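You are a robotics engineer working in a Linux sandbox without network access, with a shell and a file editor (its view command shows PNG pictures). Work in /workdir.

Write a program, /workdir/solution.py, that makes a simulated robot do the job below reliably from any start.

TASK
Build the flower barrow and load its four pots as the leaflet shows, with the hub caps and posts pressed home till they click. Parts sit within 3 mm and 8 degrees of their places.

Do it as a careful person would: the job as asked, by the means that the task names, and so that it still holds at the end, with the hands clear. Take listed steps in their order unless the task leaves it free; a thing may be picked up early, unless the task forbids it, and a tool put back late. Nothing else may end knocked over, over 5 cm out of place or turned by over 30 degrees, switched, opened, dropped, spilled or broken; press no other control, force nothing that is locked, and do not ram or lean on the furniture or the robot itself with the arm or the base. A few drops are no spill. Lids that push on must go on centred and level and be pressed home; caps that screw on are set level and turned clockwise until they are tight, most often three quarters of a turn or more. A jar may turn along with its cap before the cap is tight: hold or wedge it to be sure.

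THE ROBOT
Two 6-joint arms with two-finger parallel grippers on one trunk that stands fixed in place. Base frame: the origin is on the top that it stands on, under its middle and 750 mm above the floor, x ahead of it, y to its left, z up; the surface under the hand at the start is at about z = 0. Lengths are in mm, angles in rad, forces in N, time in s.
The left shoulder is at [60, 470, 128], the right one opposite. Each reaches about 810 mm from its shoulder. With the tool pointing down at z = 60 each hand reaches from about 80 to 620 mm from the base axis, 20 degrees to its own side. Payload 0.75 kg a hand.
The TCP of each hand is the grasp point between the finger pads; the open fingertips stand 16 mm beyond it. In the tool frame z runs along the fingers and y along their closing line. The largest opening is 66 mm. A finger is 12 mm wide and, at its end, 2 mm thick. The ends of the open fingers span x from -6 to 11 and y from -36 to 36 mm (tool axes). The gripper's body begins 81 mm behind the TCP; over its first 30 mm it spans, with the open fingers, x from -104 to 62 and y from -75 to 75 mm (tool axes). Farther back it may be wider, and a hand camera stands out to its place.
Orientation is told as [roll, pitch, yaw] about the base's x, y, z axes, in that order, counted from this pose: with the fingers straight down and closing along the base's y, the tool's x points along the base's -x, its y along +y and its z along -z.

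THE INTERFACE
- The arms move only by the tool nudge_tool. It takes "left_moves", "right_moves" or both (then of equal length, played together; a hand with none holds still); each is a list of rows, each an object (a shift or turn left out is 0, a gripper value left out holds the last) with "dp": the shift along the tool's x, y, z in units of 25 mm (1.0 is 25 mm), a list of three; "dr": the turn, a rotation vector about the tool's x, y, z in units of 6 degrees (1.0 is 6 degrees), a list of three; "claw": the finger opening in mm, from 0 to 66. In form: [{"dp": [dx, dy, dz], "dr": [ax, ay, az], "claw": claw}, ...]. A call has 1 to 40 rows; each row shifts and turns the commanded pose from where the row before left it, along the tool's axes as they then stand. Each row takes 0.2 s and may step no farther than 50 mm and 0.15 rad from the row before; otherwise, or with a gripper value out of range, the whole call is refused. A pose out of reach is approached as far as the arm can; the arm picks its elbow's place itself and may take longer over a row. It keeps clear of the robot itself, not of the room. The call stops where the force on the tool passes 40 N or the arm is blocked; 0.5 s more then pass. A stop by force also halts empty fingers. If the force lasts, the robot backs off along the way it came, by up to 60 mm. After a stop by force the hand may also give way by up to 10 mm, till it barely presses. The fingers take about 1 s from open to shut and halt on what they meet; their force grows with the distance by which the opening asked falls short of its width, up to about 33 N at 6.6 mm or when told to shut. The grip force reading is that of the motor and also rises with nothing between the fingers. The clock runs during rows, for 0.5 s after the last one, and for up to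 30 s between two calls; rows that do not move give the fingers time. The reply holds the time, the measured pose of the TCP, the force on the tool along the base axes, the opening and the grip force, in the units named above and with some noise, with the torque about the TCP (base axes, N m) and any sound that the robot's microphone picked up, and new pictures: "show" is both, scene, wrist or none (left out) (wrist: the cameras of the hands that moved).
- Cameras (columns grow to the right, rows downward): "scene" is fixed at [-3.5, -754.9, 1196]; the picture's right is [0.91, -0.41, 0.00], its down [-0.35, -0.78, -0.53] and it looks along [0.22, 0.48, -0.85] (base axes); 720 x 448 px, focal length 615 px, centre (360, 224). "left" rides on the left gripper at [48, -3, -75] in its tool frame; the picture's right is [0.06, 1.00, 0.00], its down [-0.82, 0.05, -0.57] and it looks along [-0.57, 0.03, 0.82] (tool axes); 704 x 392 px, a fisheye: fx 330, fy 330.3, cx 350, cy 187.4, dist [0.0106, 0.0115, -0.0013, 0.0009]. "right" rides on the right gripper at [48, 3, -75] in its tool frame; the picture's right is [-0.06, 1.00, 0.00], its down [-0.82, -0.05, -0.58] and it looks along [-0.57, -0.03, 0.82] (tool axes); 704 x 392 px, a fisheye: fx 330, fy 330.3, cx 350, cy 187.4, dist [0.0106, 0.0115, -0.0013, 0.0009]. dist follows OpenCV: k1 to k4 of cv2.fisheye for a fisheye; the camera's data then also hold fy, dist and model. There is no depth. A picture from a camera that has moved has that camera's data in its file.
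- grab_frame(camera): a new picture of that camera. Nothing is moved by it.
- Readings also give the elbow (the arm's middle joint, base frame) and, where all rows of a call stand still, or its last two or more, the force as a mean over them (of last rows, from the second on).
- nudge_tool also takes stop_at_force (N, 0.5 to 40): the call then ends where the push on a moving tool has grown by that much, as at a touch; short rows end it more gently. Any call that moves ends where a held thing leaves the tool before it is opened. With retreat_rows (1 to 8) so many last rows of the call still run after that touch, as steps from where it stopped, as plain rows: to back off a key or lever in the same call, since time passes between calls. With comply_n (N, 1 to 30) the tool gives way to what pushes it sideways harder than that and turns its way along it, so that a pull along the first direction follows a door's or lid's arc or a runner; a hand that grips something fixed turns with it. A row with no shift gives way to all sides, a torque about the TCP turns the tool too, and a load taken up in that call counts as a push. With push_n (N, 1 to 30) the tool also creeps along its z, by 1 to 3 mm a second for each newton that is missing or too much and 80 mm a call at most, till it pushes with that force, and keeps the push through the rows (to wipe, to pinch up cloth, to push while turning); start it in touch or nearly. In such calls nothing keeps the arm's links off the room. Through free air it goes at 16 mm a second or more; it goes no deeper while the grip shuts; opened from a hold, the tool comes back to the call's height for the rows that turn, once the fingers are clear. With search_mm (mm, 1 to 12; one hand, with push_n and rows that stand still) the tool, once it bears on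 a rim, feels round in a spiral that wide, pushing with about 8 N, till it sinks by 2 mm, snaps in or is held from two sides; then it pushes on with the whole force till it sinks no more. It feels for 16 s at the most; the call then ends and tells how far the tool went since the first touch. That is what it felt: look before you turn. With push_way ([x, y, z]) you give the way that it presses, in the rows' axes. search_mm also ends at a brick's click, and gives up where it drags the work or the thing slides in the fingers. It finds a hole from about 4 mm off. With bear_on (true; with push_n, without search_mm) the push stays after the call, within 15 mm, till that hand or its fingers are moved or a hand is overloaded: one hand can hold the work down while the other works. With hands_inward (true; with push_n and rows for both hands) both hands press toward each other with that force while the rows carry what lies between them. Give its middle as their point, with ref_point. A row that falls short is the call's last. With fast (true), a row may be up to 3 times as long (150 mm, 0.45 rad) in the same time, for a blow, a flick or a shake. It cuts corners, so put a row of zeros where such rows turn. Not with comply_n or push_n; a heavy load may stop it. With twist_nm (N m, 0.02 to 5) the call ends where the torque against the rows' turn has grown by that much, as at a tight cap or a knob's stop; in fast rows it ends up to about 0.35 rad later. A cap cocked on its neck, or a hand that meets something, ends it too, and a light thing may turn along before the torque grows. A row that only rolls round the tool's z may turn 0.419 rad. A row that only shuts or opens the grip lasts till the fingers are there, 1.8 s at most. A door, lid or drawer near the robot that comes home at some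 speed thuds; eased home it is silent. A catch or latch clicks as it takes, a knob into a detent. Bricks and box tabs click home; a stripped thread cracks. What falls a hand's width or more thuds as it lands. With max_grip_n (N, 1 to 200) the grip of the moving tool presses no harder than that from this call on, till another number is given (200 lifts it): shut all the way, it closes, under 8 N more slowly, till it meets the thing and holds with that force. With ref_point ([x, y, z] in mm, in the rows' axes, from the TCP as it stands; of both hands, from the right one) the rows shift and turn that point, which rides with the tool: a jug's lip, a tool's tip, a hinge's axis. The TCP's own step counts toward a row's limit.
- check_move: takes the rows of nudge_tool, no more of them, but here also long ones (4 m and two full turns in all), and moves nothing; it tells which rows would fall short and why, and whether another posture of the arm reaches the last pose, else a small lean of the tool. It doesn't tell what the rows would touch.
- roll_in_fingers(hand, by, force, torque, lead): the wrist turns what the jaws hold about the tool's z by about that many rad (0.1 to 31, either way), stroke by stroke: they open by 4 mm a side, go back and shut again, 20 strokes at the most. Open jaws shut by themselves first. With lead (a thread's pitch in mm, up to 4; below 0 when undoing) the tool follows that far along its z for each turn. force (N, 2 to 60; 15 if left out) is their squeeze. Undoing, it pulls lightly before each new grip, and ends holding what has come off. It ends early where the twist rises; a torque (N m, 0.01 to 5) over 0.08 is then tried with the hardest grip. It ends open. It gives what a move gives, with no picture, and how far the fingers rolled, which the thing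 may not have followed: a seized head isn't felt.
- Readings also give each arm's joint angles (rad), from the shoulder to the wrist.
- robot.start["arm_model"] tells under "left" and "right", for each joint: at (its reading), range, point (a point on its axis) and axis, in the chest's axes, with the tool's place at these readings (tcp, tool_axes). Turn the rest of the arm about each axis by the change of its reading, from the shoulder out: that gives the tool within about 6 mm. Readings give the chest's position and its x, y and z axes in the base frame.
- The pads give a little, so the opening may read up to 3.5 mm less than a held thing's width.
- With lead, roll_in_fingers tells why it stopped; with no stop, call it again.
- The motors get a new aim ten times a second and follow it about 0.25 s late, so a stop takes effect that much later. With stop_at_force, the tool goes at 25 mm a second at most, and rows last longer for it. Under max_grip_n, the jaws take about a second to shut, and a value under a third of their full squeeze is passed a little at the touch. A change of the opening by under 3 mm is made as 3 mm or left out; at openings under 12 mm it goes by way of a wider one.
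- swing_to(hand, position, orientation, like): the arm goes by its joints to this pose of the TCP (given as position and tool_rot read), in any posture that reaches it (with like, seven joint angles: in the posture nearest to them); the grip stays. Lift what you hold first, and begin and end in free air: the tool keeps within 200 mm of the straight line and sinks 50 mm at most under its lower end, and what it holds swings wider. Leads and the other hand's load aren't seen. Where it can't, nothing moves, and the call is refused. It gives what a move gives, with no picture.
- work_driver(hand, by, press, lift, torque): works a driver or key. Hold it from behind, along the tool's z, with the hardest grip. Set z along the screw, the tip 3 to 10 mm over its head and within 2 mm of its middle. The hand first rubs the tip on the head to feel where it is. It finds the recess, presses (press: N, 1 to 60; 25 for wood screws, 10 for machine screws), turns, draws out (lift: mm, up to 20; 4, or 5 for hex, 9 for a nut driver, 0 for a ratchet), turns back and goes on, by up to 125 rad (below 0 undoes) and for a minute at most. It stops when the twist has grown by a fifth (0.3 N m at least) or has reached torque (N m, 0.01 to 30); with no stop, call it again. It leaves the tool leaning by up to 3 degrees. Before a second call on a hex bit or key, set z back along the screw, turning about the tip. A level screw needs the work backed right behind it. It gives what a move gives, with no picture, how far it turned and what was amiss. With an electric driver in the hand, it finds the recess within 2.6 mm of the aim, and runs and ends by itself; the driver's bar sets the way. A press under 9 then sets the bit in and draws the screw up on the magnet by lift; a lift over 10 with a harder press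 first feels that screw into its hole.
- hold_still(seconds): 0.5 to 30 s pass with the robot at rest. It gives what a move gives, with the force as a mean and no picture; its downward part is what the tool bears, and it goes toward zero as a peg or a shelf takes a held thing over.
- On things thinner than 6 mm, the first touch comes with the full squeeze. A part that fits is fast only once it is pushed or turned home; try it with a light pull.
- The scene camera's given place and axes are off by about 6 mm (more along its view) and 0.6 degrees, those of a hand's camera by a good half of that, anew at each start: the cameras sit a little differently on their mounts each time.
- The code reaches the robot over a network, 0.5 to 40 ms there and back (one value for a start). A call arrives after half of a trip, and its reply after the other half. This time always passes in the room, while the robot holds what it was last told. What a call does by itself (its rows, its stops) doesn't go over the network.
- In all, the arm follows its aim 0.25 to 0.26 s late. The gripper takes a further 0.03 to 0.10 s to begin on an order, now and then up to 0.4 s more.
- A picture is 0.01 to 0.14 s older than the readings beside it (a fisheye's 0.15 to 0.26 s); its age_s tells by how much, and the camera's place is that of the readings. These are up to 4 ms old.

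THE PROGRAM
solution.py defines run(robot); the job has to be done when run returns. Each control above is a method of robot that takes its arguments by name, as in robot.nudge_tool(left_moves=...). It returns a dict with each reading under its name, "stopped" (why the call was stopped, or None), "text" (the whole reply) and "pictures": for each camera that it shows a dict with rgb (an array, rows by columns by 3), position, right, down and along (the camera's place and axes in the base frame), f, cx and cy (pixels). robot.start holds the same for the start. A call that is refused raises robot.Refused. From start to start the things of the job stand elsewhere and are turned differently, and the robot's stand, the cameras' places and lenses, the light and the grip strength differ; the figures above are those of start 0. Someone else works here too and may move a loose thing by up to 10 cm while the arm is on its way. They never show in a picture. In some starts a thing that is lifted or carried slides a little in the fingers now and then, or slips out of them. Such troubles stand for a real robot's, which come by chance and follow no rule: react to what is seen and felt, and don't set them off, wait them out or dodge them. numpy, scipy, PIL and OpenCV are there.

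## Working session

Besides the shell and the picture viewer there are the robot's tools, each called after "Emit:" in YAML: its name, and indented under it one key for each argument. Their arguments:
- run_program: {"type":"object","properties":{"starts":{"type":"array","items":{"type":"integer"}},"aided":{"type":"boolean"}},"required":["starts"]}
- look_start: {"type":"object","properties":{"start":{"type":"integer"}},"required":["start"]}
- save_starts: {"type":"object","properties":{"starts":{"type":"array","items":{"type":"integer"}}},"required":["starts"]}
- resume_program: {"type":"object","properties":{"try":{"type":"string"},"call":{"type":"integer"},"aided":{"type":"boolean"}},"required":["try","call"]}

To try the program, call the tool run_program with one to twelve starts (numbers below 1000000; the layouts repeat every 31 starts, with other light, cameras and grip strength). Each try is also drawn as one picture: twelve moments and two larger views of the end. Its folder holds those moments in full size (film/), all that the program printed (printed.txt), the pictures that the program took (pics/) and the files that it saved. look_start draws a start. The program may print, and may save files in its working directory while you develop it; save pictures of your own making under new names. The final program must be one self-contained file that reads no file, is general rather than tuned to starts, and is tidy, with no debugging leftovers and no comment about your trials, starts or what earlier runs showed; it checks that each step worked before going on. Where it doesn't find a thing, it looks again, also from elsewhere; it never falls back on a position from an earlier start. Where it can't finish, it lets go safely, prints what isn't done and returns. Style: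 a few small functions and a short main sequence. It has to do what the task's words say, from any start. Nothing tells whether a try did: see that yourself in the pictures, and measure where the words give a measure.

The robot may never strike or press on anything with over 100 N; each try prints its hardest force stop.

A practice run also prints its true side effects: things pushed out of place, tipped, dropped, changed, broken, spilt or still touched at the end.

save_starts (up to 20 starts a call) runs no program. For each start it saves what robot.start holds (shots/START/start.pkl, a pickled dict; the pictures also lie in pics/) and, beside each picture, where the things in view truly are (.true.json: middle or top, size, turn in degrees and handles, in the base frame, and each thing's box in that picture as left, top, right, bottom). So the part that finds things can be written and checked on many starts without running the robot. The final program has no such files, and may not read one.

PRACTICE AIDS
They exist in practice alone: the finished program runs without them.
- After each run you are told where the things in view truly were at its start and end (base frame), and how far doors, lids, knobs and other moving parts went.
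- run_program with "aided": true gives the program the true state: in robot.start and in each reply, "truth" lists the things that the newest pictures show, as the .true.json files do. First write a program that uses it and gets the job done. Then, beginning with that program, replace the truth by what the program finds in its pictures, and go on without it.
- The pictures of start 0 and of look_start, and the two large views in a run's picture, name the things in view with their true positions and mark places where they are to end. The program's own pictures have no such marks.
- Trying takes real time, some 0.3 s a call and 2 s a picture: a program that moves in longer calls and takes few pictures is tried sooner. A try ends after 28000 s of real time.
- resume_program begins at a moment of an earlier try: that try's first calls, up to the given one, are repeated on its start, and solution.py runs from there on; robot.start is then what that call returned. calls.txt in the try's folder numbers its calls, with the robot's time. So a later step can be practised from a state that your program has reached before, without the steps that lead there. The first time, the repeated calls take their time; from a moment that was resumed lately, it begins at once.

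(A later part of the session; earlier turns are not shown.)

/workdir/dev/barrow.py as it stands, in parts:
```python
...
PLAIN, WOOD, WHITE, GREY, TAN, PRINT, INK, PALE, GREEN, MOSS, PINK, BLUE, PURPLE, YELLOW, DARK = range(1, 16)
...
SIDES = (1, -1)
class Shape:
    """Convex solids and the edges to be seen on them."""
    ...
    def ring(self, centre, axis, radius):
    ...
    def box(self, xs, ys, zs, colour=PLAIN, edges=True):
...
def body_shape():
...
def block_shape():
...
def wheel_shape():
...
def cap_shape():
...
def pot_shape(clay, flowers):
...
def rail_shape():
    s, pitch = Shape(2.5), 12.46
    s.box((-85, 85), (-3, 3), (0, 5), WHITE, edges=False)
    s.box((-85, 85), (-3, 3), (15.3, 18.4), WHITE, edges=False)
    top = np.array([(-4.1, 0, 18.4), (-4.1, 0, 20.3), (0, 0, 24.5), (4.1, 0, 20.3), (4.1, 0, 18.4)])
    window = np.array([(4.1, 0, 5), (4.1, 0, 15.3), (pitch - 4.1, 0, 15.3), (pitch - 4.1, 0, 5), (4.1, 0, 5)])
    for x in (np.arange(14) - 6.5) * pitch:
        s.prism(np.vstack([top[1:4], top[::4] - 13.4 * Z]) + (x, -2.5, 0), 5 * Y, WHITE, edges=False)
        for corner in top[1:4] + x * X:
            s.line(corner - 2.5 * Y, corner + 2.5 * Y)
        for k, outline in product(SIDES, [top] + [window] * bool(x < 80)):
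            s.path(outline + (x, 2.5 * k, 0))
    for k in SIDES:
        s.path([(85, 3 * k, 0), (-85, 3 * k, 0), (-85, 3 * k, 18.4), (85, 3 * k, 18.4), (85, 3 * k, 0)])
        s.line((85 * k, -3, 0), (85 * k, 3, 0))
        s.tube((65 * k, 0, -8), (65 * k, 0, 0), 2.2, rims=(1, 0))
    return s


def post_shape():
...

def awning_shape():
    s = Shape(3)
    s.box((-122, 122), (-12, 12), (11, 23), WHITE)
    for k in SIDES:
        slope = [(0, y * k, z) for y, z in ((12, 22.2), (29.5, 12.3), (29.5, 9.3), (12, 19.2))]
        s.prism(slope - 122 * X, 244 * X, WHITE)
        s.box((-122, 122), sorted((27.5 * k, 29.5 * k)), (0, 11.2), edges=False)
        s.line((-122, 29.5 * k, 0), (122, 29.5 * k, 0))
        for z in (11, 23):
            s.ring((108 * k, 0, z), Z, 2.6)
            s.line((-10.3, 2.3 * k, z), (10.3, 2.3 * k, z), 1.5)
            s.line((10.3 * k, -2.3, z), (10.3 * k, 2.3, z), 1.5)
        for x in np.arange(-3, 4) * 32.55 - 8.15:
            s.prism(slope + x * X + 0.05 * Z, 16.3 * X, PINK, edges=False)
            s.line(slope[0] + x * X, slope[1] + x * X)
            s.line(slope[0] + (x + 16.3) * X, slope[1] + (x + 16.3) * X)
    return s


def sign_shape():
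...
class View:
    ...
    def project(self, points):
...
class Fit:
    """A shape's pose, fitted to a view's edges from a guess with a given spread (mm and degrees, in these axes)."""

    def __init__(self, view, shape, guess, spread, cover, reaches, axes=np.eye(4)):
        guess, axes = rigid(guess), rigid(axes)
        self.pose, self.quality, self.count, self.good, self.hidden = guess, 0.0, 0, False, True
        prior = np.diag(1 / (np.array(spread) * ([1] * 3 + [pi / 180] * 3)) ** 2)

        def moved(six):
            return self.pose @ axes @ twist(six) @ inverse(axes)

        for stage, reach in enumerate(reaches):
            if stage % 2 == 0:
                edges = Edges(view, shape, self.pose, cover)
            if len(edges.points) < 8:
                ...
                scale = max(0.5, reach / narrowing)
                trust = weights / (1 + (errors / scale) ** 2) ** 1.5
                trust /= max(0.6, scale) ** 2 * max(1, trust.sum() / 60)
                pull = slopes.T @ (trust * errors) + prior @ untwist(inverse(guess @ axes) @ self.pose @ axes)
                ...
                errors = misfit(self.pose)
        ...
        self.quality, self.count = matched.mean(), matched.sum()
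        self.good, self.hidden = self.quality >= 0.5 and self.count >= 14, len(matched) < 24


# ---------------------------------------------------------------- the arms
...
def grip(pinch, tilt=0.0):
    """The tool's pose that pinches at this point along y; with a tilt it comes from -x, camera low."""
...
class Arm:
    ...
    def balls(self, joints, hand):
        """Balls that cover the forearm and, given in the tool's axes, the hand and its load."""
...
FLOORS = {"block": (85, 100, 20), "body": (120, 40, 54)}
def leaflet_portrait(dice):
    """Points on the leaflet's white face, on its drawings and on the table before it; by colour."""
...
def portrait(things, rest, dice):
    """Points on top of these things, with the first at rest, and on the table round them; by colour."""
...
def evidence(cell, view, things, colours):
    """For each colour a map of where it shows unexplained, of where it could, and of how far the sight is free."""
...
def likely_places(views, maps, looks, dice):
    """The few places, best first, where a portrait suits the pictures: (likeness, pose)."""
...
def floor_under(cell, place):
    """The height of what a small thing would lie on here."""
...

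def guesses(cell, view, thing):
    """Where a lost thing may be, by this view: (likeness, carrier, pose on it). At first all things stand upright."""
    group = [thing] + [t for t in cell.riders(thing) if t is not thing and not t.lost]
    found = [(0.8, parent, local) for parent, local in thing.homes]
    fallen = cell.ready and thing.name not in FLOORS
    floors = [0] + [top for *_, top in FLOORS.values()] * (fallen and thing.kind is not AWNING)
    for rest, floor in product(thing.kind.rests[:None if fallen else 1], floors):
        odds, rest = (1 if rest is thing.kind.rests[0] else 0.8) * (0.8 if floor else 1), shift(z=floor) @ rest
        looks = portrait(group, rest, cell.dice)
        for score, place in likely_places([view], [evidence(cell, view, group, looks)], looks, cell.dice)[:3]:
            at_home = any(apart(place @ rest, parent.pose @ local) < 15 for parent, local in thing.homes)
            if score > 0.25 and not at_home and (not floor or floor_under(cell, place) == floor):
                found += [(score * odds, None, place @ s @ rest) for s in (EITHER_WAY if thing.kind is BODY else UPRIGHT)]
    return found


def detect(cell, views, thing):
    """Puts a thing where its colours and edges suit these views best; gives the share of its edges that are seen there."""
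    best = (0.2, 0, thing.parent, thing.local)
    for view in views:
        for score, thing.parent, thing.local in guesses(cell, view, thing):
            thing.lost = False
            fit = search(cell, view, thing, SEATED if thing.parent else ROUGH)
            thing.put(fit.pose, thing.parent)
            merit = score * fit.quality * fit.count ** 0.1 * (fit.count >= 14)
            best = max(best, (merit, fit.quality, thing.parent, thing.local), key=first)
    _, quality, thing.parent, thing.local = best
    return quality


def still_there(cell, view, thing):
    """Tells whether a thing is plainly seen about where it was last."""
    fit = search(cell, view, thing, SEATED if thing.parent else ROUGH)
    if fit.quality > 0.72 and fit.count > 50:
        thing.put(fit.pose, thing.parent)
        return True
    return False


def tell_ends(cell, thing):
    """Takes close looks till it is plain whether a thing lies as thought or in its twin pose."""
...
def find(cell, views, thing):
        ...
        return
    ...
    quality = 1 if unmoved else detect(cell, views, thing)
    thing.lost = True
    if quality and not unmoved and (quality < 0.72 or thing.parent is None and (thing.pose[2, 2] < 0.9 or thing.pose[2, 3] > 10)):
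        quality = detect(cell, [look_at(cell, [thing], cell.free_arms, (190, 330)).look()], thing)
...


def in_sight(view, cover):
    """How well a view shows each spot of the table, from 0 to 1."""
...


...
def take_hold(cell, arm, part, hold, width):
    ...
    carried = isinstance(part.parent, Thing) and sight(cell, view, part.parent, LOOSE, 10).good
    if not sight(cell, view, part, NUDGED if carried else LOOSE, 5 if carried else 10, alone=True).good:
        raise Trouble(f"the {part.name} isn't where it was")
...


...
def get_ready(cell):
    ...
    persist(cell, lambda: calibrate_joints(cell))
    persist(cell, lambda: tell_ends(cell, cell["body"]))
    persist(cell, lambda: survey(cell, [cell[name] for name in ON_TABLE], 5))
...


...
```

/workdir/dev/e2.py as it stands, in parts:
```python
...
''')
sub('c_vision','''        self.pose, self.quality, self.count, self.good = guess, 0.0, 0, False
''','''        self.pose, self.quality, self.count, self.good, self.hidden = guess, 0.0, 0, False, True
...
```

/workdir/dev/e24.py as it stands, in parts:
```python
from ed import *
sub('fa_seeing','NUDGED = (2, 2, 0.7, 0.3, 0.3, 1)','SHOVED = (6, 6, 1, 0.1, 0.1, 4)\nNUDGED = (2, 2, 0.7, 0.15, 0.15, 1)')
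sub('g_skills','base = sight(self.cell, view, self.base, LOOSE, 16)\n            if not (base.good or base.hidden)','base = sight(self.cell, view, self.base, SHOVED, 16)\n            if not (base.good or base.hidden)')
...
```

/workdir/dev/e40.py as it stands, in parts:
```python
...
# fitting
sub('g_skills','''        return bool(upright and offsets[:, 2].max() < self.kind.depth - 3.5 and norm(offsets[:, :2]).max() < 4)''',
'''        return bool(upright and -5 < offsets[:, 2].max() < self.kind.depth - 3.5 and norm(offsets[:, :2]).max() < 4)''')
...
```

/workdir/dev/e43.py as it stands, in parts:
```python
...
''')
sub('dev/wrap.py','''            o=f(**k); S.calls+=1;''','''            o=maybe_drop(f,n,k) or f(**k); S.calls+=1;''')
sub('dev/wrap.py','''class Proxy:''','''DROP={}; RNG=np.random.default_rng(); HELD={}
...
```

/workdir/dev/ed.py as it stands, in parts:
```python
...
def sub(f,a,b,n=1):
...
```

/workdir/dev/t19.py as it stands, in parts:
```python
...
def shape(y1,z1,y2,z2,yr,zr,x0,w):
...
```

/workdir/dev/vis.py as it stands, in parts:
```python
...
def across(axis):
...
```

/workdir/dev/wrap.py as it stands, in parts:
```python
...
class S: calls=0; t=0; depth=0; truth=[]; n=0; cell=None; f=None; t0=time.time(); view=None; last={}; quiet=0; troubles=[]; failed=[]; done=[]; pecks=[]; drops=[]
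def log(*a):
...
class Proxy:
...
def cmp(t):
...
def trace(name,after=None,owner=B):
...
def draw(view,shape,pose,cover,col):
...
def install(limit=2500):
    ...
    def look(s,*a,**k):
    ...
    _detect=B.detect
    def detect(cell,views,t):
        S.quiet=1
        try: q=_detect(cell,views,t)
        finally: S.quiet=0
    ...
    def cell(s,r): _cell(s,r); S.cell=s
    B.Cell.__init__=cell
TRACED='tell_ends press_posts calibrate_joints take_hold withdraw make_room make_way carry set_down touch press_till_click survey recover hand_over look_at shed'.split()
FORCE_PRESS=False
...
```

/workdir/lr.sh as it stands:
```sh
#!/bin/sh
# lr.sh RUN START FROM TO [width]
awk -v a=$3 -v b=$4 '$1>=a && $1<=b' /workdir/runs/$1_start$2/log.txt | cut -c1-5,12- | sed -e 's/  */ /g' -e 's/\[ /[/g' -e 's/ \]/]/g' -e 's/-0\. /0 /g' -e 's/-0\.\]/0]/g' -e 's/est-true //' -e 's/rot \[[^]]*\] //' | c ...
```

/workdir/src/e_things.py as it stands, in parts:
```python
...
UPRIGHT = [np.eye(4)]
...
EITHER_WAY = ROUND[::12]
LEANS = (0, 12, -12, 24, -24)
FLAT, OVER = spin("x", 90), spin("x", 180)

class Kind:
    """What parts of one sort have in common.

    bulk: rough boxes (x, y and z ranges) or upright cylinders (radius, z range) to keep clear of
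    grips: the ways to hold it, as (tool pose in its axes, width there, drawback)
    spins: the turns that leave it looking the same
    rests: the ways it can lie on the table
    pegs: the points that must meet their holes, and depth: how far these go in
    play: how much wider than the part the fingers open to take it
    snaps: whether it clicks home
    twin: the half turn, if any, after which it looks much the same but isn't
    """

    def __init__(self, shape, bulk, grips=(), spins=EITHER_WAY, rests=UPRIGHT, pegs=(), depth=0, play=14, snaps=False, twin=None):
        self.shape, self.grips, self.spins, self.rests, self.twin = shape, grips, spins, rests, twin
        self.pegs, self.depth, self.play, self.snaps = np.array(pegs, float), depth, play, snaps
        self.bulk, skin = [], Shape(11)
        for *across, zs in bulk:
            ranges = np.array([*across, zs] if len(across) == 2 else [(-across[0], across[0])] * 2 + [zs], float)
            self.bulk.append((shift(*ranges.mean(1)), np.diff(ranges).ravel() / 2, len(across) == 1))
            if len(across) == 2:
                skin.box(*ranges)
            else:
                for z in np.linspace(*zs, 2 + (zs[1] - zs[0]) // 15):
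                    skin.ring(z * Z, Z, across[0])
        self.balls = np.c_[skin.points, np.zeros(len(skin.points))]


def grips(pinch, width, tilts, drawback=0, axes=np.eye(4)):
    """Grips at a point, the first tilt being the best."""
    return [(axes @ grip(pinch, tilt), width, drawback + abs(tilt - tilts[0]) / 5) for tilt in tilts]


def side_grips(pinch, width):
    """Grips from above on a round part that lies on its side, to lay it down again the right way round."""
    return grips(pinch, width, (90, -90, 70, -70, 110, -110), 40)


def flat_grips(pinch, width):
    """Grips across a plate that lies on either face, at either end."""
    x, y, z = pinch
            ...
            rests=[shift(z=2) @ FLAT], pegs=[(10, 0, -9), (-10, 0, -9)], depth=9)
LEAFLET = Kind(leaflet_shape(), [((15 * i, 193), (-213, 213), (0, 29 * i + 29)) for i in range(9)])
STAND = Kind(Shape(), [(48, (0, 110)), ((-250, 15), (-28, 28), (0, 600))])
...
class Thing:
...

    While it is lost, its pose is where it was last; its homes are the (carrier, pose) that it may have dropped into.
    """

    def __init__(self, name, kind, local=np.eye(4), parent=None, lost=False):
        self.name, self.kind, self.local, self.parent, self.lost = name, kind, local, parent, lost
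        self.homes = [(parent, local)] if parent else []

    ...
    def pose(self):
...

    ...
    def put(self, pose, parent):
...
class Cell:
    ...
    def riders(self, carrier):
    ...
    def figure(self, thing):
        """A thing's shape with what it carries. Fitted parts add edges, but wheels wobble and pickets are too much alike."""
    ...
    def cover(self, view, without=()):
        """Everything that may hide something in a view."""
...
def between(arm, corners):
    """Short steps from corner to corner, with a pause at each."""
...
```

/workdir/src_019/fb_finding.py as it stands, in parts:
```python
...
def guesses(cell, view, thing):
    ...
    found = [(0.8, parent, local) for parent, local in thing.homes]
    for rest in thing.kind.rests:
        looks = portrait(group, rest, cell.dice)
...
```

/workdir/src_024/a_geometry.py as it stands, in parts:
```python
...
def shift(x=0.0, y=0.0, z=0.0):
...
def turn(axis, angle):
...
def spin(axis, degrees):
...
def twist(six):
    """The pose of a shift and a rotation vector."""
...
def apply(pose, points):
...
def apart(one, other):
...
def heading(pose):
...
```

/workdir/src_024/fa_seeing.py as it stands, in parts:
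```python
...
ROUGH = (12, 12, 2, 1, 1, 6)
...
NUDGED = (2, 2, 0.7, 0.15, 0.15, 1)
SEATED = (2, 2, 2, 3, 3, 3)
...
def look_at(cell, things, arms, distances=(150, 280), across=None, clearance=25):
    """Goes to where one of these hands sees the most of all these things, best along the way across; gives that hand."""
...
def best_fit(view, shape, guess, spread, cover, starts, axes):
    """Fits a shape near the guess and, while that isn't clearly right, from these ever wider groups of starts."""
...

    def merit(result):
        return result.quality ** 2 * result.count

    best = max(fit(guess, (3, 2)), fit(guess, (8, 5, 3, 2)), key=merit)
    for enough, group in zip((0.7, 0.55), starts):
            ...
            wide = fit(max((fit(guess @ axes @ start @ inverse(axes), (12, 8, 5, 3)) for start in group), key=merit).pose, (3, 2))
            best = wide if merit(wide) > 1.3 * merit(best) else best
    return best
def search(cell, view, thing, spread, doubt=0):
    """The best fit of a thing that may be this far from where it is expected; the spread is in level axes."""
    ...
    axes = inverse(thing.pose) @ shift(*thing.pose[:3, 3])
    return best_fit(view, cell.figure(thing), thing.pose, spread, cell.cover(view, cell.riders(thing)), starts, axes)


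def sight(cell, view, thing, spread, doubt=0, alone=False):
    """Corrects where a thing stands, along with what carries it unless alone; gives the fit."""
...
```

```bash
cd /workdir; ./lr.sh 025 100 814 935 150 | grep -v -E "relax|claw|look_at|^ *[0-9]+ look$| (search|find) body|LOOK|recover|survey|JOB|do_job" | awk '!/move /||/F \[[^]]*[2-9][0-9]\./' | head -64
```

```text
 814 !! stopped: DROPPED the post 1 at [347.2 295.5 306.1] 
 814 TROUBLE the left arm was stopped: DROPPED the post 1 at [347.2 295.5 306.1]
 814 back_out
 814 -> back_out None offsets [139.3 -340.5 179.5]
 825 -> found [219.1 -20.4 0.3] [[-1.3 1. 0.2] yaw -0.3 tilt 0.2/0]
 825 find post 1
 825 search post 1 q 0.17 n 13 moved [4.8 3.7 -0.1 0 0. 0] [[-39.3 -49.1 47.9] yaw -17.6 tilt 0.0/90]
 825 detect post 1 q 0.45 [266.6 -558. 6.] on [[-52.4 -803.5 -68.2] yaw 5.5 tilt 90.1/0]
 827 detect post 1 q 0.40 [135.4 -584.4 6.1] on [[-75.7 -831.9 -68.1] yaw 4.4 tilt 90.2/0]
 827 -> LOST [135.4 -584.4 6.1] [[-75.7 -831.9 -68.1] yaw 4.4 tilt 90.2/0]
 829 find post 1
 829 search post 1 q 0.79 n 27 moved [5. -0.3 1.5 0.1 1.5 0] [[-74. -825.5 -68.5] yaw 5.9 tilt 90.3/0]
 829 detect post 1 q 0.75 [253.6 -563.3 8.] on [[-65.1 -814.9 -65.9] yaw 12.0 tilt 89.9/0]
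 831 detect post 1 q 0.35 [157.3 -580.7 6.] on [[-161.6 -831.1 -68.] yaw 10.6 tilt 90.0/0]
 831 -> LOST [157.3 -580.7 6.] [[-161.6 -831.1 -68.] yaw 10.6 tilt 90.0/0]
 833 find post 1
 833 search post 1 q 0.00 n 0 moved [0. 0. 0. 0. 0. 0.] [[-161.6 -831.1 -68.] yaw 10.6 tilt 90.0/0]
 833 detect post 1 q 0.00 [157.3 -580.7 6.] on [[-161.6 -831.1 -68.] yaw 10.6 tilt 90.0/0]
 833 -> LOST [157.3 -580.7 6.] [[-161.6 -831.1 -68.] yaw 10.6 tilt 90.0/0]
 835 find post 1
 835 search post 1 q 0.00 n 0 moved [0. 0. 0. 0. 0. 0.] [[-161.6 -831.1 -68.] yaw 10.6 tilt 90.0/0]
 835 detect post 1 q 0.52 [312.3 354.3 6.1] on [[1.5 -10.9 0.1] yaw 0.4 tilt 90.0/90]
 837 detect post 1 q 0.85 [-58.1 375.9 5.6] on [[-313.8 76.7 -68.2] yaw -74.0 tilt 89.8/0]
 837 tell_ends post 1
 839 search post 1 q 0.37 n 49 moved [-4.5 1.1 -1.6 0.1 -9.7 0] [[-327.6 76.8 -67.2] yaw -83.8 tilt 89.8/0]
 841 search post 1 q 0.39 n 50 moved [-0.8 3. -10.4 0 -9.7 0] [[-325.4 86.1 -65.2] yaw -83.7 tilt 89.7/0]
 843 search post 1 q 0.38 n 48 moved [-0.2 0.7 -12.9 -0.3 -9.2 0] [[-324.9 88.6 -67.3] yaw -83.3 tilt 89.5/0]
 845 search post 1 q 0.35 n 49 moved [-1.3 0.4 -4.2 -0.3 -9.3 0] [[-324.5 79.8 -67.5] yaw -83.4 tilt 89.5/0]
 847 search post 1 q 0.07 n 9 moved [3.6 0 -1. 0 -7. 0] [[-316.9 77.6 -68.3] yaw -81.0 tilt 89.8/0]
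 849 search post 1 q 0.29 n 41 moved [-12.6 0 -3.3 0 -9.6 0] [[-335.7 77. -68.2] yaw -83.6 tilt 89.7/0]
 849 -> found [-58.1 375.9 5.6] [[-313.8 76.7 -68.2] yaw -74.0 tilt 89.8/0]
 850 take_hold left post 1 [-3.2 -11.8 71.3] 12
 852 search post 1 q 0.30 n 33 moved [5.2 -3.1 -3.9 2.4 9.5 0] [[-329.3 78.7 -66.7] yaw -83.8 tilt 89.9/0]
 852 TROUBLE the post 1 isn't where it was
 861 detect body q 0.67 [218.1 -20.8 -0.3] on [[-2.3 0.7 -0.5] yaw 0.1 tilt 0.8/0]
 863 detect body q 0.79 [218.8 -20.9 0.5] on [[-1.5 0.5 0.4] yaw -0.3 tilt 0.1/0]
 863 tell_ends body
 865 -> found [218.3 -20.8 0.1] [[-1.9 0.7 0.1] yaw -0.5 tilt 0.3/0]
 865 find post 1
 865 search post 1 q 0.38 n 30 moved [2.7 -0.9 -2.2 2.6 8.7 0] [[-325.5 77.6 -67.8] yaw -83.0 tilt 89.5/0]
 865 detect post 1 q 0.56 [248.9 -550.9 6.1] on [[-70.1 -795.7 -67.8] yaw 4.6 tilt 89.9/0]
 867 detect post 1 q 0.29 [243.3 -590.5 6.] on [[-75.6 -832.7 -68.] yaw 2.0 tilt 90.0/0]
 867 -> LOST [243.3 -590.5 6.] [[-75.6 -832.7 -68.] yaw 2.0 tilt 90.0/0]
 869 find post 1
 869 search post 1 q 0.00 n 0 moved [0. 0. 0. 0 0. 0.] [[-75.6 -832.7 -68.] yaw 2.0 tilt 90.0/0]
 869 detect post 1 q 0.79 [398.5 324.1 5.6] on [[-14.6 -6.5 -0.4] yaw 0.2 tilt 90.0/90]
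 871 detect post 1 q 0.54 [407.9 331.9 3.] on [[-5. 1.8 -3.9] yaw -0.4 tilt 91.0/90]
 871 tell_ends post 1
 873 search post 1 q 0.64 n 88 moved [-0.1 -1.6 1.6 0.8 -0.3 0.] [[-6.3 2.6 -6.2] yaw -0.6 tilt 91.8/90]
 873 search post 1 q 0.62 n 86 moved [0 -0.3 0. 0.1 0 0.] [[-6.4 2.7 -6.6] yaw -0.6 tilt 91.8/90]
 873 search post 1 q 0.62 n 78 moved [0 -0.1 0. 0 0. 0] [[-3.5 1.6 -6.] yaw -0.7 tilt 88.2/90]
 875 search post 1 q 0.51 n 71 moved [4.1 -2.7 -4.2 1. 1.2 0] [[-4. -3.7 -9.7] yaw 0.5 tilt 92.7/90]
 875 search post 1 q 0.57 n 78 moved [0.6 -2.1 -0.7 0.4 0.2 0] [[-3.4 -4.7 -12.2] yaw 0.8 tilt 93.2/90]
 875 search post 1 q 0.60 n 81 moved [1.1 2.5 -8.6 -0.4 -0.2 0.] [[-9.4 -2.9 -12.9] yaw 0.8 tilt 87.7/90]
 877 search post 1 q 0.61 n 86 moved [-4.3 -3.3 -2.4 0.8 -0.4 0.] [[-0.1 -0.2 -13.6] yaw 0.2 tilt 93.5/90]
 877 search post 1 q 0.66 n 91 moved [0. -0.7 2.5 0.2 0 0.] [[-2.4 0.6 -14.6] yaw 0.2 tilt 93.7/90]
 877 search post 1 q 0.64 n 83 moved [0.1 0.2 0.1 0 -0.1 0.] [[2.9 -1.2 -13.6] yaw 0.3 tilt 86.5/90]
 879 search post 1 q 0.80 n 109 moved [1.7 -3.8 0.1 0 0.2 0] [[-0.6 -2. -17.4] yaw 0.4 tilt 93.5/90]
 879 search post 1 q 0.82 n 109 moved [0.3 -2.6 -0.8 0.1 0 0.] [[0.3 -2.5 -20.1] yaw 0.3 tilt 93.6/90]
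 879 search post 1 q 0.79 n 111 moved [0 1.7 0.8 -0.4 0.2 0] [[3. -3.4 -19.3] yaw 0.2 tilt 86.9/90]
 881 search post 1 q 0.57 n 77 moved [-1.6 0 2.4 0.1 -1.4 0.1] [[-1.8 1.6 -17.7] yaw -1.1 tilt 93.6/90]
 881 search post 1 q 0.58 n 80 moved [-1.5 0.3 1. 0.1 0.9 -0.1] [[-2.6 2.5 -17.5] yaw -0.1 tilt 93.7/90]
 881 search post 1 q 0.59 n 80 moved [0.2 0.3 -0.4 0.1 -1. 0.1] [[0.9 1.4 -17.7] yaw -0.1 tilt 86.3/90]
 883 search post 1 q 0.62 n 84 moved [-1.6 6. 3. -1.5 -0.3 0.] [[-4.4 4.5 -10.5] yaw -1.3 tilt 92.1/90]
```

```bash
cd /workdir/dev; sed -n 1,22p ../src/b_shapes.py | cut -c1-150 | tail -14; grep -n "def heading" -A3 ../src/a_geometry.py; grep -n "def level" -A4 ../src/a_geometry.py; grep -n "rests\|twin" ../src/*.py | grep -v "^../src/e_things" | cut -c1-150
```

```text
    """Convex solids and the edges to be seen on them."""

    def __init__(self, step=3.0):
        self.step, self.tubes, self.colours = step, [], np.zeros(0, int)
        self.points, self.tangents = np.zeros((0, 3)), np.zeros((0, 3))
        self.planes, self.balls = np.zeros((0, 26, 4)), np.zeros((0, 4))

    def edge(self, points, tangents):
        self.points = np.vstack([self.points, points])
        self.tangents = np.vstack([self.tangents, np.broadcast_to(tangents, points.shape)])

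    def dots(self, a, b, step=None):
        a, b = np.array(a, float), np.array(b, float)
        count = max(1, int(norm(b - a) / (step or self.step) + 0.37))
92:def heading(pose):
93-    return atan2(pose[1, 0], pose[0, 0])
94-
95-
96:def level(pose, height=0.0):
97-    """The pose as it would be, standing upright at this height."""
98-    return shift(pose[0, 3], pose[1, 3], height) @ turn("z", heading(pose))
99-
100-
../src/d_arm.py:153:        """Plays rows through these aims for the motors, then rests."""
../src/fb_finding.py:122:    for rest, floor in product(thing.kind.rests[:None if fallen else 1], floors):
../src/fb_finding.py:123:        odds, rest = (1 if rest is thing.kind.rests[0] else 0.8) * (0.8 if floor else 1), shift(z=floor) @ rest
../src/fb_finding.py:156:    """Takes close looks till it is plain whether a thing lies as thought or in its twin pose."""
../src/fb_finding.py:164:            thing.local = thing.local @ thing.kind.twin
../src/fb_finding.py:168:        thing.local = thing.local @ thing.kind.twin
../src/fb_finding.py:184:    if cell.ready and not thing.lost and thing.parent is None and thing.kind.twin is not None and not (unmoved and thing.kind
../src/h_plans.py:195:    for rest in [rest for rest in thing.kind.rests if rest[2, 3] < 25]:
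```

```bash
cd /workdir/dev; cat > e44.py <<'E'
from ed import *
sub('b_shapes','''    """Convex solids and the edges to be seen on them."""

    def __init__(self, step=3.0):
        self.step, self.tubes, self.colours = step, [], np.zeros(0, int)''','''    """Convex solids and the edges to be seen on them; a pattern along x repeats with the period."""

    def __init__(self, step=3.0, period=0.0):
        self.step, self.period, self.tubes, self.colours = step, period, [], np.zeros(0, int)''')
sub('b_shapes','''    s, pitch = Shape(2.5), 12.46
''','''    pitch = 12.46
    s = Shape(2.5, pitch)
''')
sub('b_shapes','''def awning_shape():
    s = Shape(3)''','''def awning_shape():
    s = Shape(3, 32.55)''')
sub('b_shapes','np.arange(-3, 4) * 32.55 - 8.15','np.arange(-3, 4) * s.period - 8.15')
between('e_things','class Kind:','''LEAFLET = Kind''','''class Kind:
    """What parts of one sort have in common.

    bulk: rough boxes (x, y and z ranges) or upright cylinders (radius, z range) to keep clear of
    grips: the ways to hold it, as (tool pose in its axes, width there, drawback)
    spins: the turns that leave it looking the same
    rests: the tilts at which it can be laid down, and falls: others at which a fall may leave it
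    pegs: the points that must meet their holes, and depth: how far these go in
    play: how much wider than the part the fingers open to take it
    snaps: whether it clicks home
    """

    def __init__(self, shape, bulk, grips=(), spins=EITHER_WAY, rests=(), falls=(), pegs=(), depth=0, play=14, snaps=False):
        self.shape, self.grips, self.spins = shape, grips, spins
        self.rests, self.falls = ([lying(shape, tilt) for tilt in tilts] for tilts in (rests, falls))
        self.pegs, self.depth, self.play, self.snaps = np.array(pegs, float), depth, play, snaps
        self.bulk, skin = [], Shape(11)
        for *across, zs in bulk:
            ranges = np.array([*across, zs] if len(across) == 2 else [(-across[0], across[0])] * 2 + [zs], float)
            self.bulk.append((shift(*ranges.mean(1)), np.diff(ranges).ravel() / 2, len(across) == 1))
            if len(across) == 2:
                skin.box(*ranges)
            else:
                for z in np.linspace(*zs, 2 + (zs[1] - zs[0]) // 15):
                    skin.ring(z * Z, Z, across[0])
        self.balls = np.c_[skin.points, np.zeros(len(skin.points))]
        self.size = np.ptp(skin.points, axis=0).max() if bulk else 0


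def lying(shape, tilt):
    """The pose of a shape that is tilted about its x and lies on the table, over the origin."""
    _, y, z = apply(spin("x", tilt), shape.points).T
    return shift(0, -(y.min() + y.max()) / 2 * (tilt > 0), -z.min()) @ spin("x", tilt)


def grips(pinch, width, tilts, drawback=0, axes=np.eye(4)):
    """Grips at a point, the first tilt being the best."""
    return [(axes @ grip(pinch, tilt), width, drawback + abs(tilt - tilts[0]) / 5) for tilt in tilts]


def side_grips(width, *heights):
    """Grips from above on a round part that lies on its side."""
    return [way for z in heights for way in grips((0, 0, z), width, (90, -90, 68, -68, 112, -112), 40)]


def flat_grips(width, y, z, *xs):
    """Grips across a plate that lies on either face, toward either end."""
    return [way for x, i, k, tilt in product(xs, SIDES, SIDES, (0, 22, -22))
            for way in grips((i * x, k * y, z + abs(tilt) / 14), width, (tilt,), 15 + abs(tilt), spin("x", 90 * k))]


def awning_grips():
    """Grips across the awning: to set it on its posts, to take it over in the air, and for when it lies on its back."""
    tops = [grips((x, 0, 6.5 + abs(tilt) / 10), 59, (tilt,), abs(x) / 3 + abs(tilt) / 5) for x, tilt in product((0, 45, -45, 85, -85), LEANS)]
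    backs = [grips((x, 0, -6), 59, (45, -45, 15, -15), 35, OVER) for x in (45, -45, 85, -85)]
    return sum(tops + backs, grips((0, 0, 9), 59, (45, -45), 35))


def pot_kind(clay, flowers):
    return Kind(pot_shape(clay, flowers), [(21.5, (0, 36)), (15, (36, 50))], grips((0, 0, 30), 42.5, LEANS + (35, -35)) + side_grips(42.5, 30),
                ROUND, rests=(0, 71), pegs=[(0, 0, 0)], depth=9)


BODY = Kind(body_shape(), [((-120, 120), (-40, 40), (0, 54)), ((-63, -47), (-69, 69), (22, 38)), ((120, 162), (-32, 32), (44, 53))],
            grips((0, 0, 53.5), 20, LEANS, 0, spin("z", 90)) + grips((0, 0, 53.5), 20, LEANS, 0, spin("z", -90)), UPRIGHT, rests=(0,), play=20)
BLOCK = Kind(block_shape(), [((-85, 85), (-100, 100), (0, 18))], rests=(0,))
WHEEL = Kind(wheel_shape(), [(29, (-4, 4))], grips((0, 0, 20), 8, (0,), 0, FLAT) + grips((0, 0, 3.5), 58, (50, 45), 10),
             ROUND + [OVER @ s for s in ROUND], rests=(0,), falls=(90,), pegs=[(0, 0, 0)], depth=16)
CAP = Kind(cap_shape(), [(9, (0, 16))], grips((0, 0, 11.5), 18, (54, 50, 46)) + grips((0, 0, 9), 18, LEANS + (35, -35), 5)
           + grips((0, 0, -6), 18, (45, -45), 30, OVER) + side_grips(18, 7),
           ROUND, rests=(0, 90), falls=(133, 180), pegs=[(0, 0, 0)], depth=8, play=18, snaps=True)
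POTS = {"white pot": pot_kind(PALE, PINK), "blue pot": pot_kind(BLUE, YELLOW),
        "yellow pot": pot_kind(YELLOW, PURPLE), "purple pot": pot_kind(PURPLE, PALE)}
RAIL = Kind(rail_shape(), [((-85, 85), (-3, 3), (-8, 25))],
            [way for x in (0, 50, -50) for way in grips((x, 0, 18), 6, (0, -8, 8), abs(x) / 8)] + flat_grips(24.5, 12, 2, 43.6, 6.2),
            rests=(90,), falls=(0,), pegs=[(65, 0, -8), (-65, 0, -8)], depth=8)
POST = Kind(post_shape(), [(6, (-8, 116))], grips((0, 0, 66), 12, LEANS) + grips((-2, 0, 66), 12, (45,), 28)
            + grips((2, 0, 66), 12, (-45,), 12) + side_grips(12, 54, 22, 84),
            ROUND, rests=(90,), pegs=[(0, 0, -8)], depth=8, play=18, snaps=True)
AWNING = Kind(awning_shape(), [((-122, 122), (-30, 30), (0, 23))], awning_grips(),
              rests=(0, 180), pegs=[(108, 0, 11), (-108, 0, 11)], depth=11)
SIGN = Kind(sign_shape(), [((-35, 35), (-2, 2), (-9, 24))],
            [way for x in (0, 16, -16) for way in grips((x, 0, 15), 4, LEANS, abs(x) / 4)] + flat_grips(24, 12, 3, 24),
            rests=(90,), falls=(0,), pegs=[(10, 0, -9), (-10, 0, -9)], depth=9)
''')
sub('e_things','''    While it is lost, its pose is where it was last; its homes are the (carrier, pose) that it may have dropped into.
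''','''    While it is lost, its pose is where it was last; its homes are the (carrier, pose) that it may have dropped into,
    and its decoys the poses at which it only seemed to lie.
''')
sub('e_things','''        self.homes = [(parent, local)] if parent else []''','''        self.homes, self.decoys = [(parent, local)] if parent else [], []''')
sub('h_plans','''    for rest in [rest for rest in thing.kind.rests if rest[2, 3] < 25]:''','''    for rest in thing.kind.rests:''')
sub('fa_seeing','''LOOSE = ''','''ASKEW = (12, 12, 12, 15, 15, 10)
LYING = (10, 10, 0.1, 0.03, 0.03, 8)
LOOSE = ''')
sub('fa_seeing','''    return best_fit(view, cell.figure(thing), thing.pose, spread, cell.cover(view, cell.riders(thing)), starts, axes)
''','''    shape, cover = cell.figure(thing), cell.cover(view, cell.riders(thing))
    best = best_fit(view, shape, thing.pose, spread, cover, starts, axes)
    for side in SIDES * (shape.period > 0 and thing.parent is None):
        while (beside := Fit(view, shape, best.pose @ shift(side * shape.period), spread, cover, (3, 2), axes)).merit > 1.05 * best.merit:
            best = beside
    return best
''')
sub('fa_seeing','''    def merit(result):
        return result.quality ** 2 * result.count

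    best =''','''    merit = attrgetter("merit")
    best =''')
sub('fa_seeing','''wide if merit(wide) > 1.3 * merit(best) else best''','''wide if wide.merit > 1.3 * best.merit else best''')
sub('c_vision','''        self.good, self.hidden = self.quality >= 0.5 and self.count >= 14, len(matched) < 24
''','''        self.good, self.hidden = self.quality >= 0.5 and self.count >= 14, len(matched) < 24
        self.merit, self.balance = self.quality ** 2 * self.count, self.count - len(matched) / 2
''')
sub('c_vision','''        self.pose, self.quality, self.count, self.good, self.hidden = guess, 0.0, 0, False, True
''','''        self.pose, self.good, self.hidden = guess, False, True
        self.quality = self.count = self.merit = self.balance = 0
''')
sub('c_vision','''(mm and degrees, in these axes)."""''','''(mm and degrees, in these axes).

    Of the edge points in view, count is how many were matched and quality their share; balance is the count beyond half.
    """''')
between('fb_finding','def guesses','''def in_sight''','''def guesses(cell, view, thing):
    """Where a lost thing may be, by this view: (likeness, carrier, pose on it). At first all things stand upright."""
    group, kind = [thing] + [t for t in cell.riders(thing) if t is not thing and not t.lost], thing.kind
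    found, known = [(0.8, *home) for home in thing.homes], [parent.pose @ local for parent, local in thing.homes]
    fallen = cell.ready and thing.name not in FLOORS
    floors = [0] + [top for *_, top in FLOORS.values()] * (fallen and kind is not AWNING)
    for rest, floor in product(kind.rests + kind.falls if fallen else kind.rests[:1], floors):
        odds, rest = (1 if rest is kind.rests[0] else 0.8) * (0.8 if floor else 1), shift(z=floor) @ rest
        looks = portrait(group, rest, cell.dice)
        for score, place in likely_places([view], [evidence(cell, view, group, looks)], looks, cell.dice)[:3]:
            new = all(apart(place @ rest, pose) > 15 for pose in known) and all(apart(place @ rest, pose) > kind.size for pose in thing.decoys)
            if score > 0.25 and new and floor in (0, floor_under(cell, place)):
                found += [(score * odds, None, place @ s @ rest) for s in (EITHER_WAY if kind is BODY else UPRIGHT)]
    return found


def leeway(cell, thing):
    """How far a fit may move a thing that is sought."""
    return SEATED if thing.parent else LYING if cell.ready else ROUGH


def detect(cell, views, thing, within=2000):
    """Puts a thing where its colours and edges suit these views best; gives the share of its edges that are seen there."""
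    best, last = (0.2, 0, thing.parent, thing.local), thing.pose
    for view in views:
        for score, thing.parent, thing.local in guesses(cell, view, thing):
            if apart(thing.pose, last) < within:
                fit = search(cell, view, thing, leeway(cell, thing))
                thing.put(fit.pose, thing.parent)
                merit = score * fit.quality * fit.count ** 0.1 * (fit.count >= 14)
                best = max(best, (merit, fit.quality, thing.parent, thing.local), key=first)
    _, quality, thing.parent, thing.local = best
    return quality


def still_there(cell, view, thing):
    """Tells whether a thing is plainly seen about where it was last."""
    fit = search(cell, view, thing, leeway(cell, thing))
    if fit.quality > 0.72 and fit.count > 50:
        thing.put(fit.pose, thing.parent)
        return True
    return False


def postures(thing):
    """The other ways in which a loose thing may lie at its place."""
    points, kind = apply(thing.pose, thing.kind.shape.points), thing.kind
    middle = apply(thing.pose, (0, 0, kind.shape.points[:, 2].mean() if kind is not BODY else 0))
    place = shift(*middle[:2], points[:, 2].min()) @ turn("z", heading(thing.pose))
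    return [place @ s @ rest for s, rest in product(ROUND[::3] if kind.size < 60 else EITHER_WAY, kind.rests + kind.falls)]


def borne_out(cell, views, thing, pose):
    """Fits a loose thing, from this pose, to each view in turn; gives (balance of its edges, their share seen, pose)."""
    fits, thing.local = [], pose
    for view in views:
        fits.append(sight(cell, view, thing, LYING, 8 * (thing.kind.size > 60)))
    return sum(fit.balance for fit in fits), np.median([fit.quality for fit in fits]), thing.local


def leaning(cell, views, thing):
    """The pose at which the lines of sight to a thing, fitted freely in each view, cross."""
    fits, points = [(view, search(cell, view, thing, ASKEW, 20)) for view in views], thing.kind.balls[::3, :3]

    def misfit(six):
        moved = apply(thing.pose @ twist(six), points)
        errors = [(view.project(moved) - view.project(apply(fit.pose, points))).ravel() * fit.quality ** 3 for view, fit in fits]
        return np.concatenate(errors + [six / 10])

    return thing.pose @ twist(least_squares(misfit, np.zeros(6), loss="soft_l1").x)


def examine(cell, thing):
    """Finds out how a loose thing lies, by close looks from several sides; gives the share of its edges seen in them."""
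    near = (135 + thing.kind.size / 3, 190 + thing.kind.size / 2)
    views = [look_at(cell, [thing], cell.free_arms, near, s[:3, 0]).look() for s in ROUND[:12:4 if thing.kind is BODY else 3]]
    best = max((borne_out(cell, views, thing, pose) for pose in [thing.pose] + postures(thing)), key=first)
    if thing.kind.size > 55 and thing.name not in FLOORS:
        thing.local = best[2]
        balance, *askew = borne_out(cell, views, thing, leaning(cell, views, thing))
        best = max(best, (balance - 15 - abs(balance) / 5, *askew), key=first)
    _, quality, thing.local = best
    return quality


def find(cell, views, thing):
    """Seeks a lost thing in these views and, in doubt, takes a closer look."""
    if thing.kind is LEAFLET:
        looks = leaflet_portrait(cell.dice)
        score, place = likely_places(views, [evidence(cell, view, [thing], looks) for view in views], looks, cell.dice)[0]
        thing.local, thing.lost = (place, False) if score > 0.14 else (thing.local, True)
        return
    last = thing.parent, thing.local
    quality = 1 if still_there(cell, views[-1], thing) else detect(cell, views, thing) * 0.99
    if 0 < quality < (1 if cell.ready and thing.parent is None else 0.72):
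        seemed = thing.pose
        quality = detect(cell, [look_at(cell, [thing], cell.free_arms, (190, 330)).look()], thing, 100 + thing.kind.size / 2)
        if quality and cell.ready and thing.parent is None:
            quality = examine(cell, thing)
        thing.decoys += [seemed] * (cell.ready and quality < 0.5 and thing.parent is None)
    thing.lost = quality < 0.5
    if thing.lost and cell.ready:
        thing.parent, thing.local = last


''')
sub('fb_finding','''        thing.lost = True
    while any''','''        thing.lost, thing.decoys = True, []
    while any''')
sub('i_main','tell_ends(cell, cell["body"])','examine(cell, cell["body"])')
sub('g_skills','''    if not sight(cell, view, part, NUDGED if carried else LOOSE, 5 if carried else 10, alone=True).good:''','''    fallen = part.parent is None and part.pose[2, 2] < 0.95
    if not sight(cell, view, part, NUDGED if carried else LYING if fallen else LOOSE, 5 if carried else 10, alone=True).good:''')
sub('dev/wrap.py',"TRACED='tell_ends ","TRACED='")
sub('dev/wrap.py','''    def detect(cell,views,t):
        S.quiet=1
        try: q=_detect(cell,views,t)''','''    _bo=B.borne_out
    def bo(cell,views,t,pose):
        S.quiet=1
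        try: r=_bo(cell,views,t,pose)
        finally: S.quiet=0
        S.hyp.append('%d/%.2f/t%d'%(r[0],r[1],np.degrees(np.arccos(np.clip(r[2][2,2],-1,1))))); S.views=views; return r
    B.borne_out=bo; S.hyp=[]
    def examined(q,cell,t):
        log('-> examined q %.2f'%q,t.pose[:3,3],cmp(t),*sorted(S.hyp[:-1],key=lambda h:-int(h.split('/')[0]))[:4],'last',S.hyp[-1]); S.hyp=[]
        for v in S.views: draw(v,t.kind.shape,t.pose,cell.cover(v,cell.riders(t)),(255,0,0))
    trace('examine',examined)
    def detect(cell,views,t,*a):
        S.quiet=1
        try: q=_detect(cell,views,t,*a)''')
E
python e44.py; head -16 ../src/a_geometry.py; grep -n "lost" ../src/e_things.py ../src/fa_seeing.py | cut -c1-140; grep -n "def apart" -A3 ../src/a_geometry.py
```

```text
"""Builds the flower barrow and loads its pots.

Every part has a model of its edges. A hand's camera fits these models to find
the parts, to see how one lies in the fingers and to check that it is seated.
Lengths are in mm; poses are 4 x 4 matrices.
"""
from contextlib import suppress
from copy import copy
from functools import cache
from itertools import islice, product
from math import acos, atan2, cos, hypot, pi, radians, sin

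import cv2
import numpy as np
from scipy.optimize import least_squares
from scipy.spatial import ConvexHull
../src/e_things.py:109:    While it is lost, its pose is where it was last; its homes are the (carrier, pose) that it may have dropped into,
../src/e_things.py:113:    def __init__(self, name, kind, local=np.eye(4), parent=None, lost=False):
../src/e_things.py:114:        self.name, self.kind, self.local, self.parent, self.lost = name, kind, local, parent, lost
../src/e_things.py:175:        self.things = [Thing(name, kind, shift(z=-999), lost=True) for name, kind in ON_TABLE.items()]
../src/e_things.py:208:            if not (thing in without or thing.lost or thing.root.lost):
../src/e_things.py:216:            if not (rider is thing or rider.lost):
88:def apart(one, other):
89-    return norm(one[:3, 3] - other[:3, 3])
90-
91-
```

```bash
cd /workdir; ls src; wc -l src/*.py | tail -1; head -20 src/a_geometry.py; cat build.sh; cat solution.py
```

```text
a_geometry.py
b_shapes.py
c_vision.py
d_arm.py
e_things.py
fa_seeing.py
fb_finding.py
g_skills.py
h_plans.py
i_main.py
  2211 total
"""Builds the flower barrow and loads its pots.

Every part has a model of its edges. A hand's camera fits these models to find
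the parts, to see how one lies in the fingers and to check that it is seated.
Lengths are in mm; poses are 4 x 4 matrices.
"""
from contextlib import suppress
from copy import copy
from functools import cache
from itertools import islice, product
from math import acos, atan2, cos, hypot, pi, radians, sin

import cv2
import numpy as np
from scipy.optimize import least_squares
from scipy.spatial import ConvexHull
from scipy.spatial.distance import cdist


class Trouble(Exception):
cd /workdir; cat src/[a-z]*_*.py > dev/barrow.py
import sys; sys.path.insert(0,'/workdir/dev')
import wrap, barrow as B
def run(robot):
    rng=wrap.RNG
    for group in (['wheel 1','wheel 2','white pot','blue pot','yellow pot','purple pot'],['cap 1','cap 2'],['rail 1','rail 2'],['post 1','post 2'],['awning','sign']):
        wrap.DROP[group[rng.integers(len(group))]]=1
    wrap.guarded(robot, lambda r: wrap.build_on(B.Cell(r)), 3600, 1700)
```

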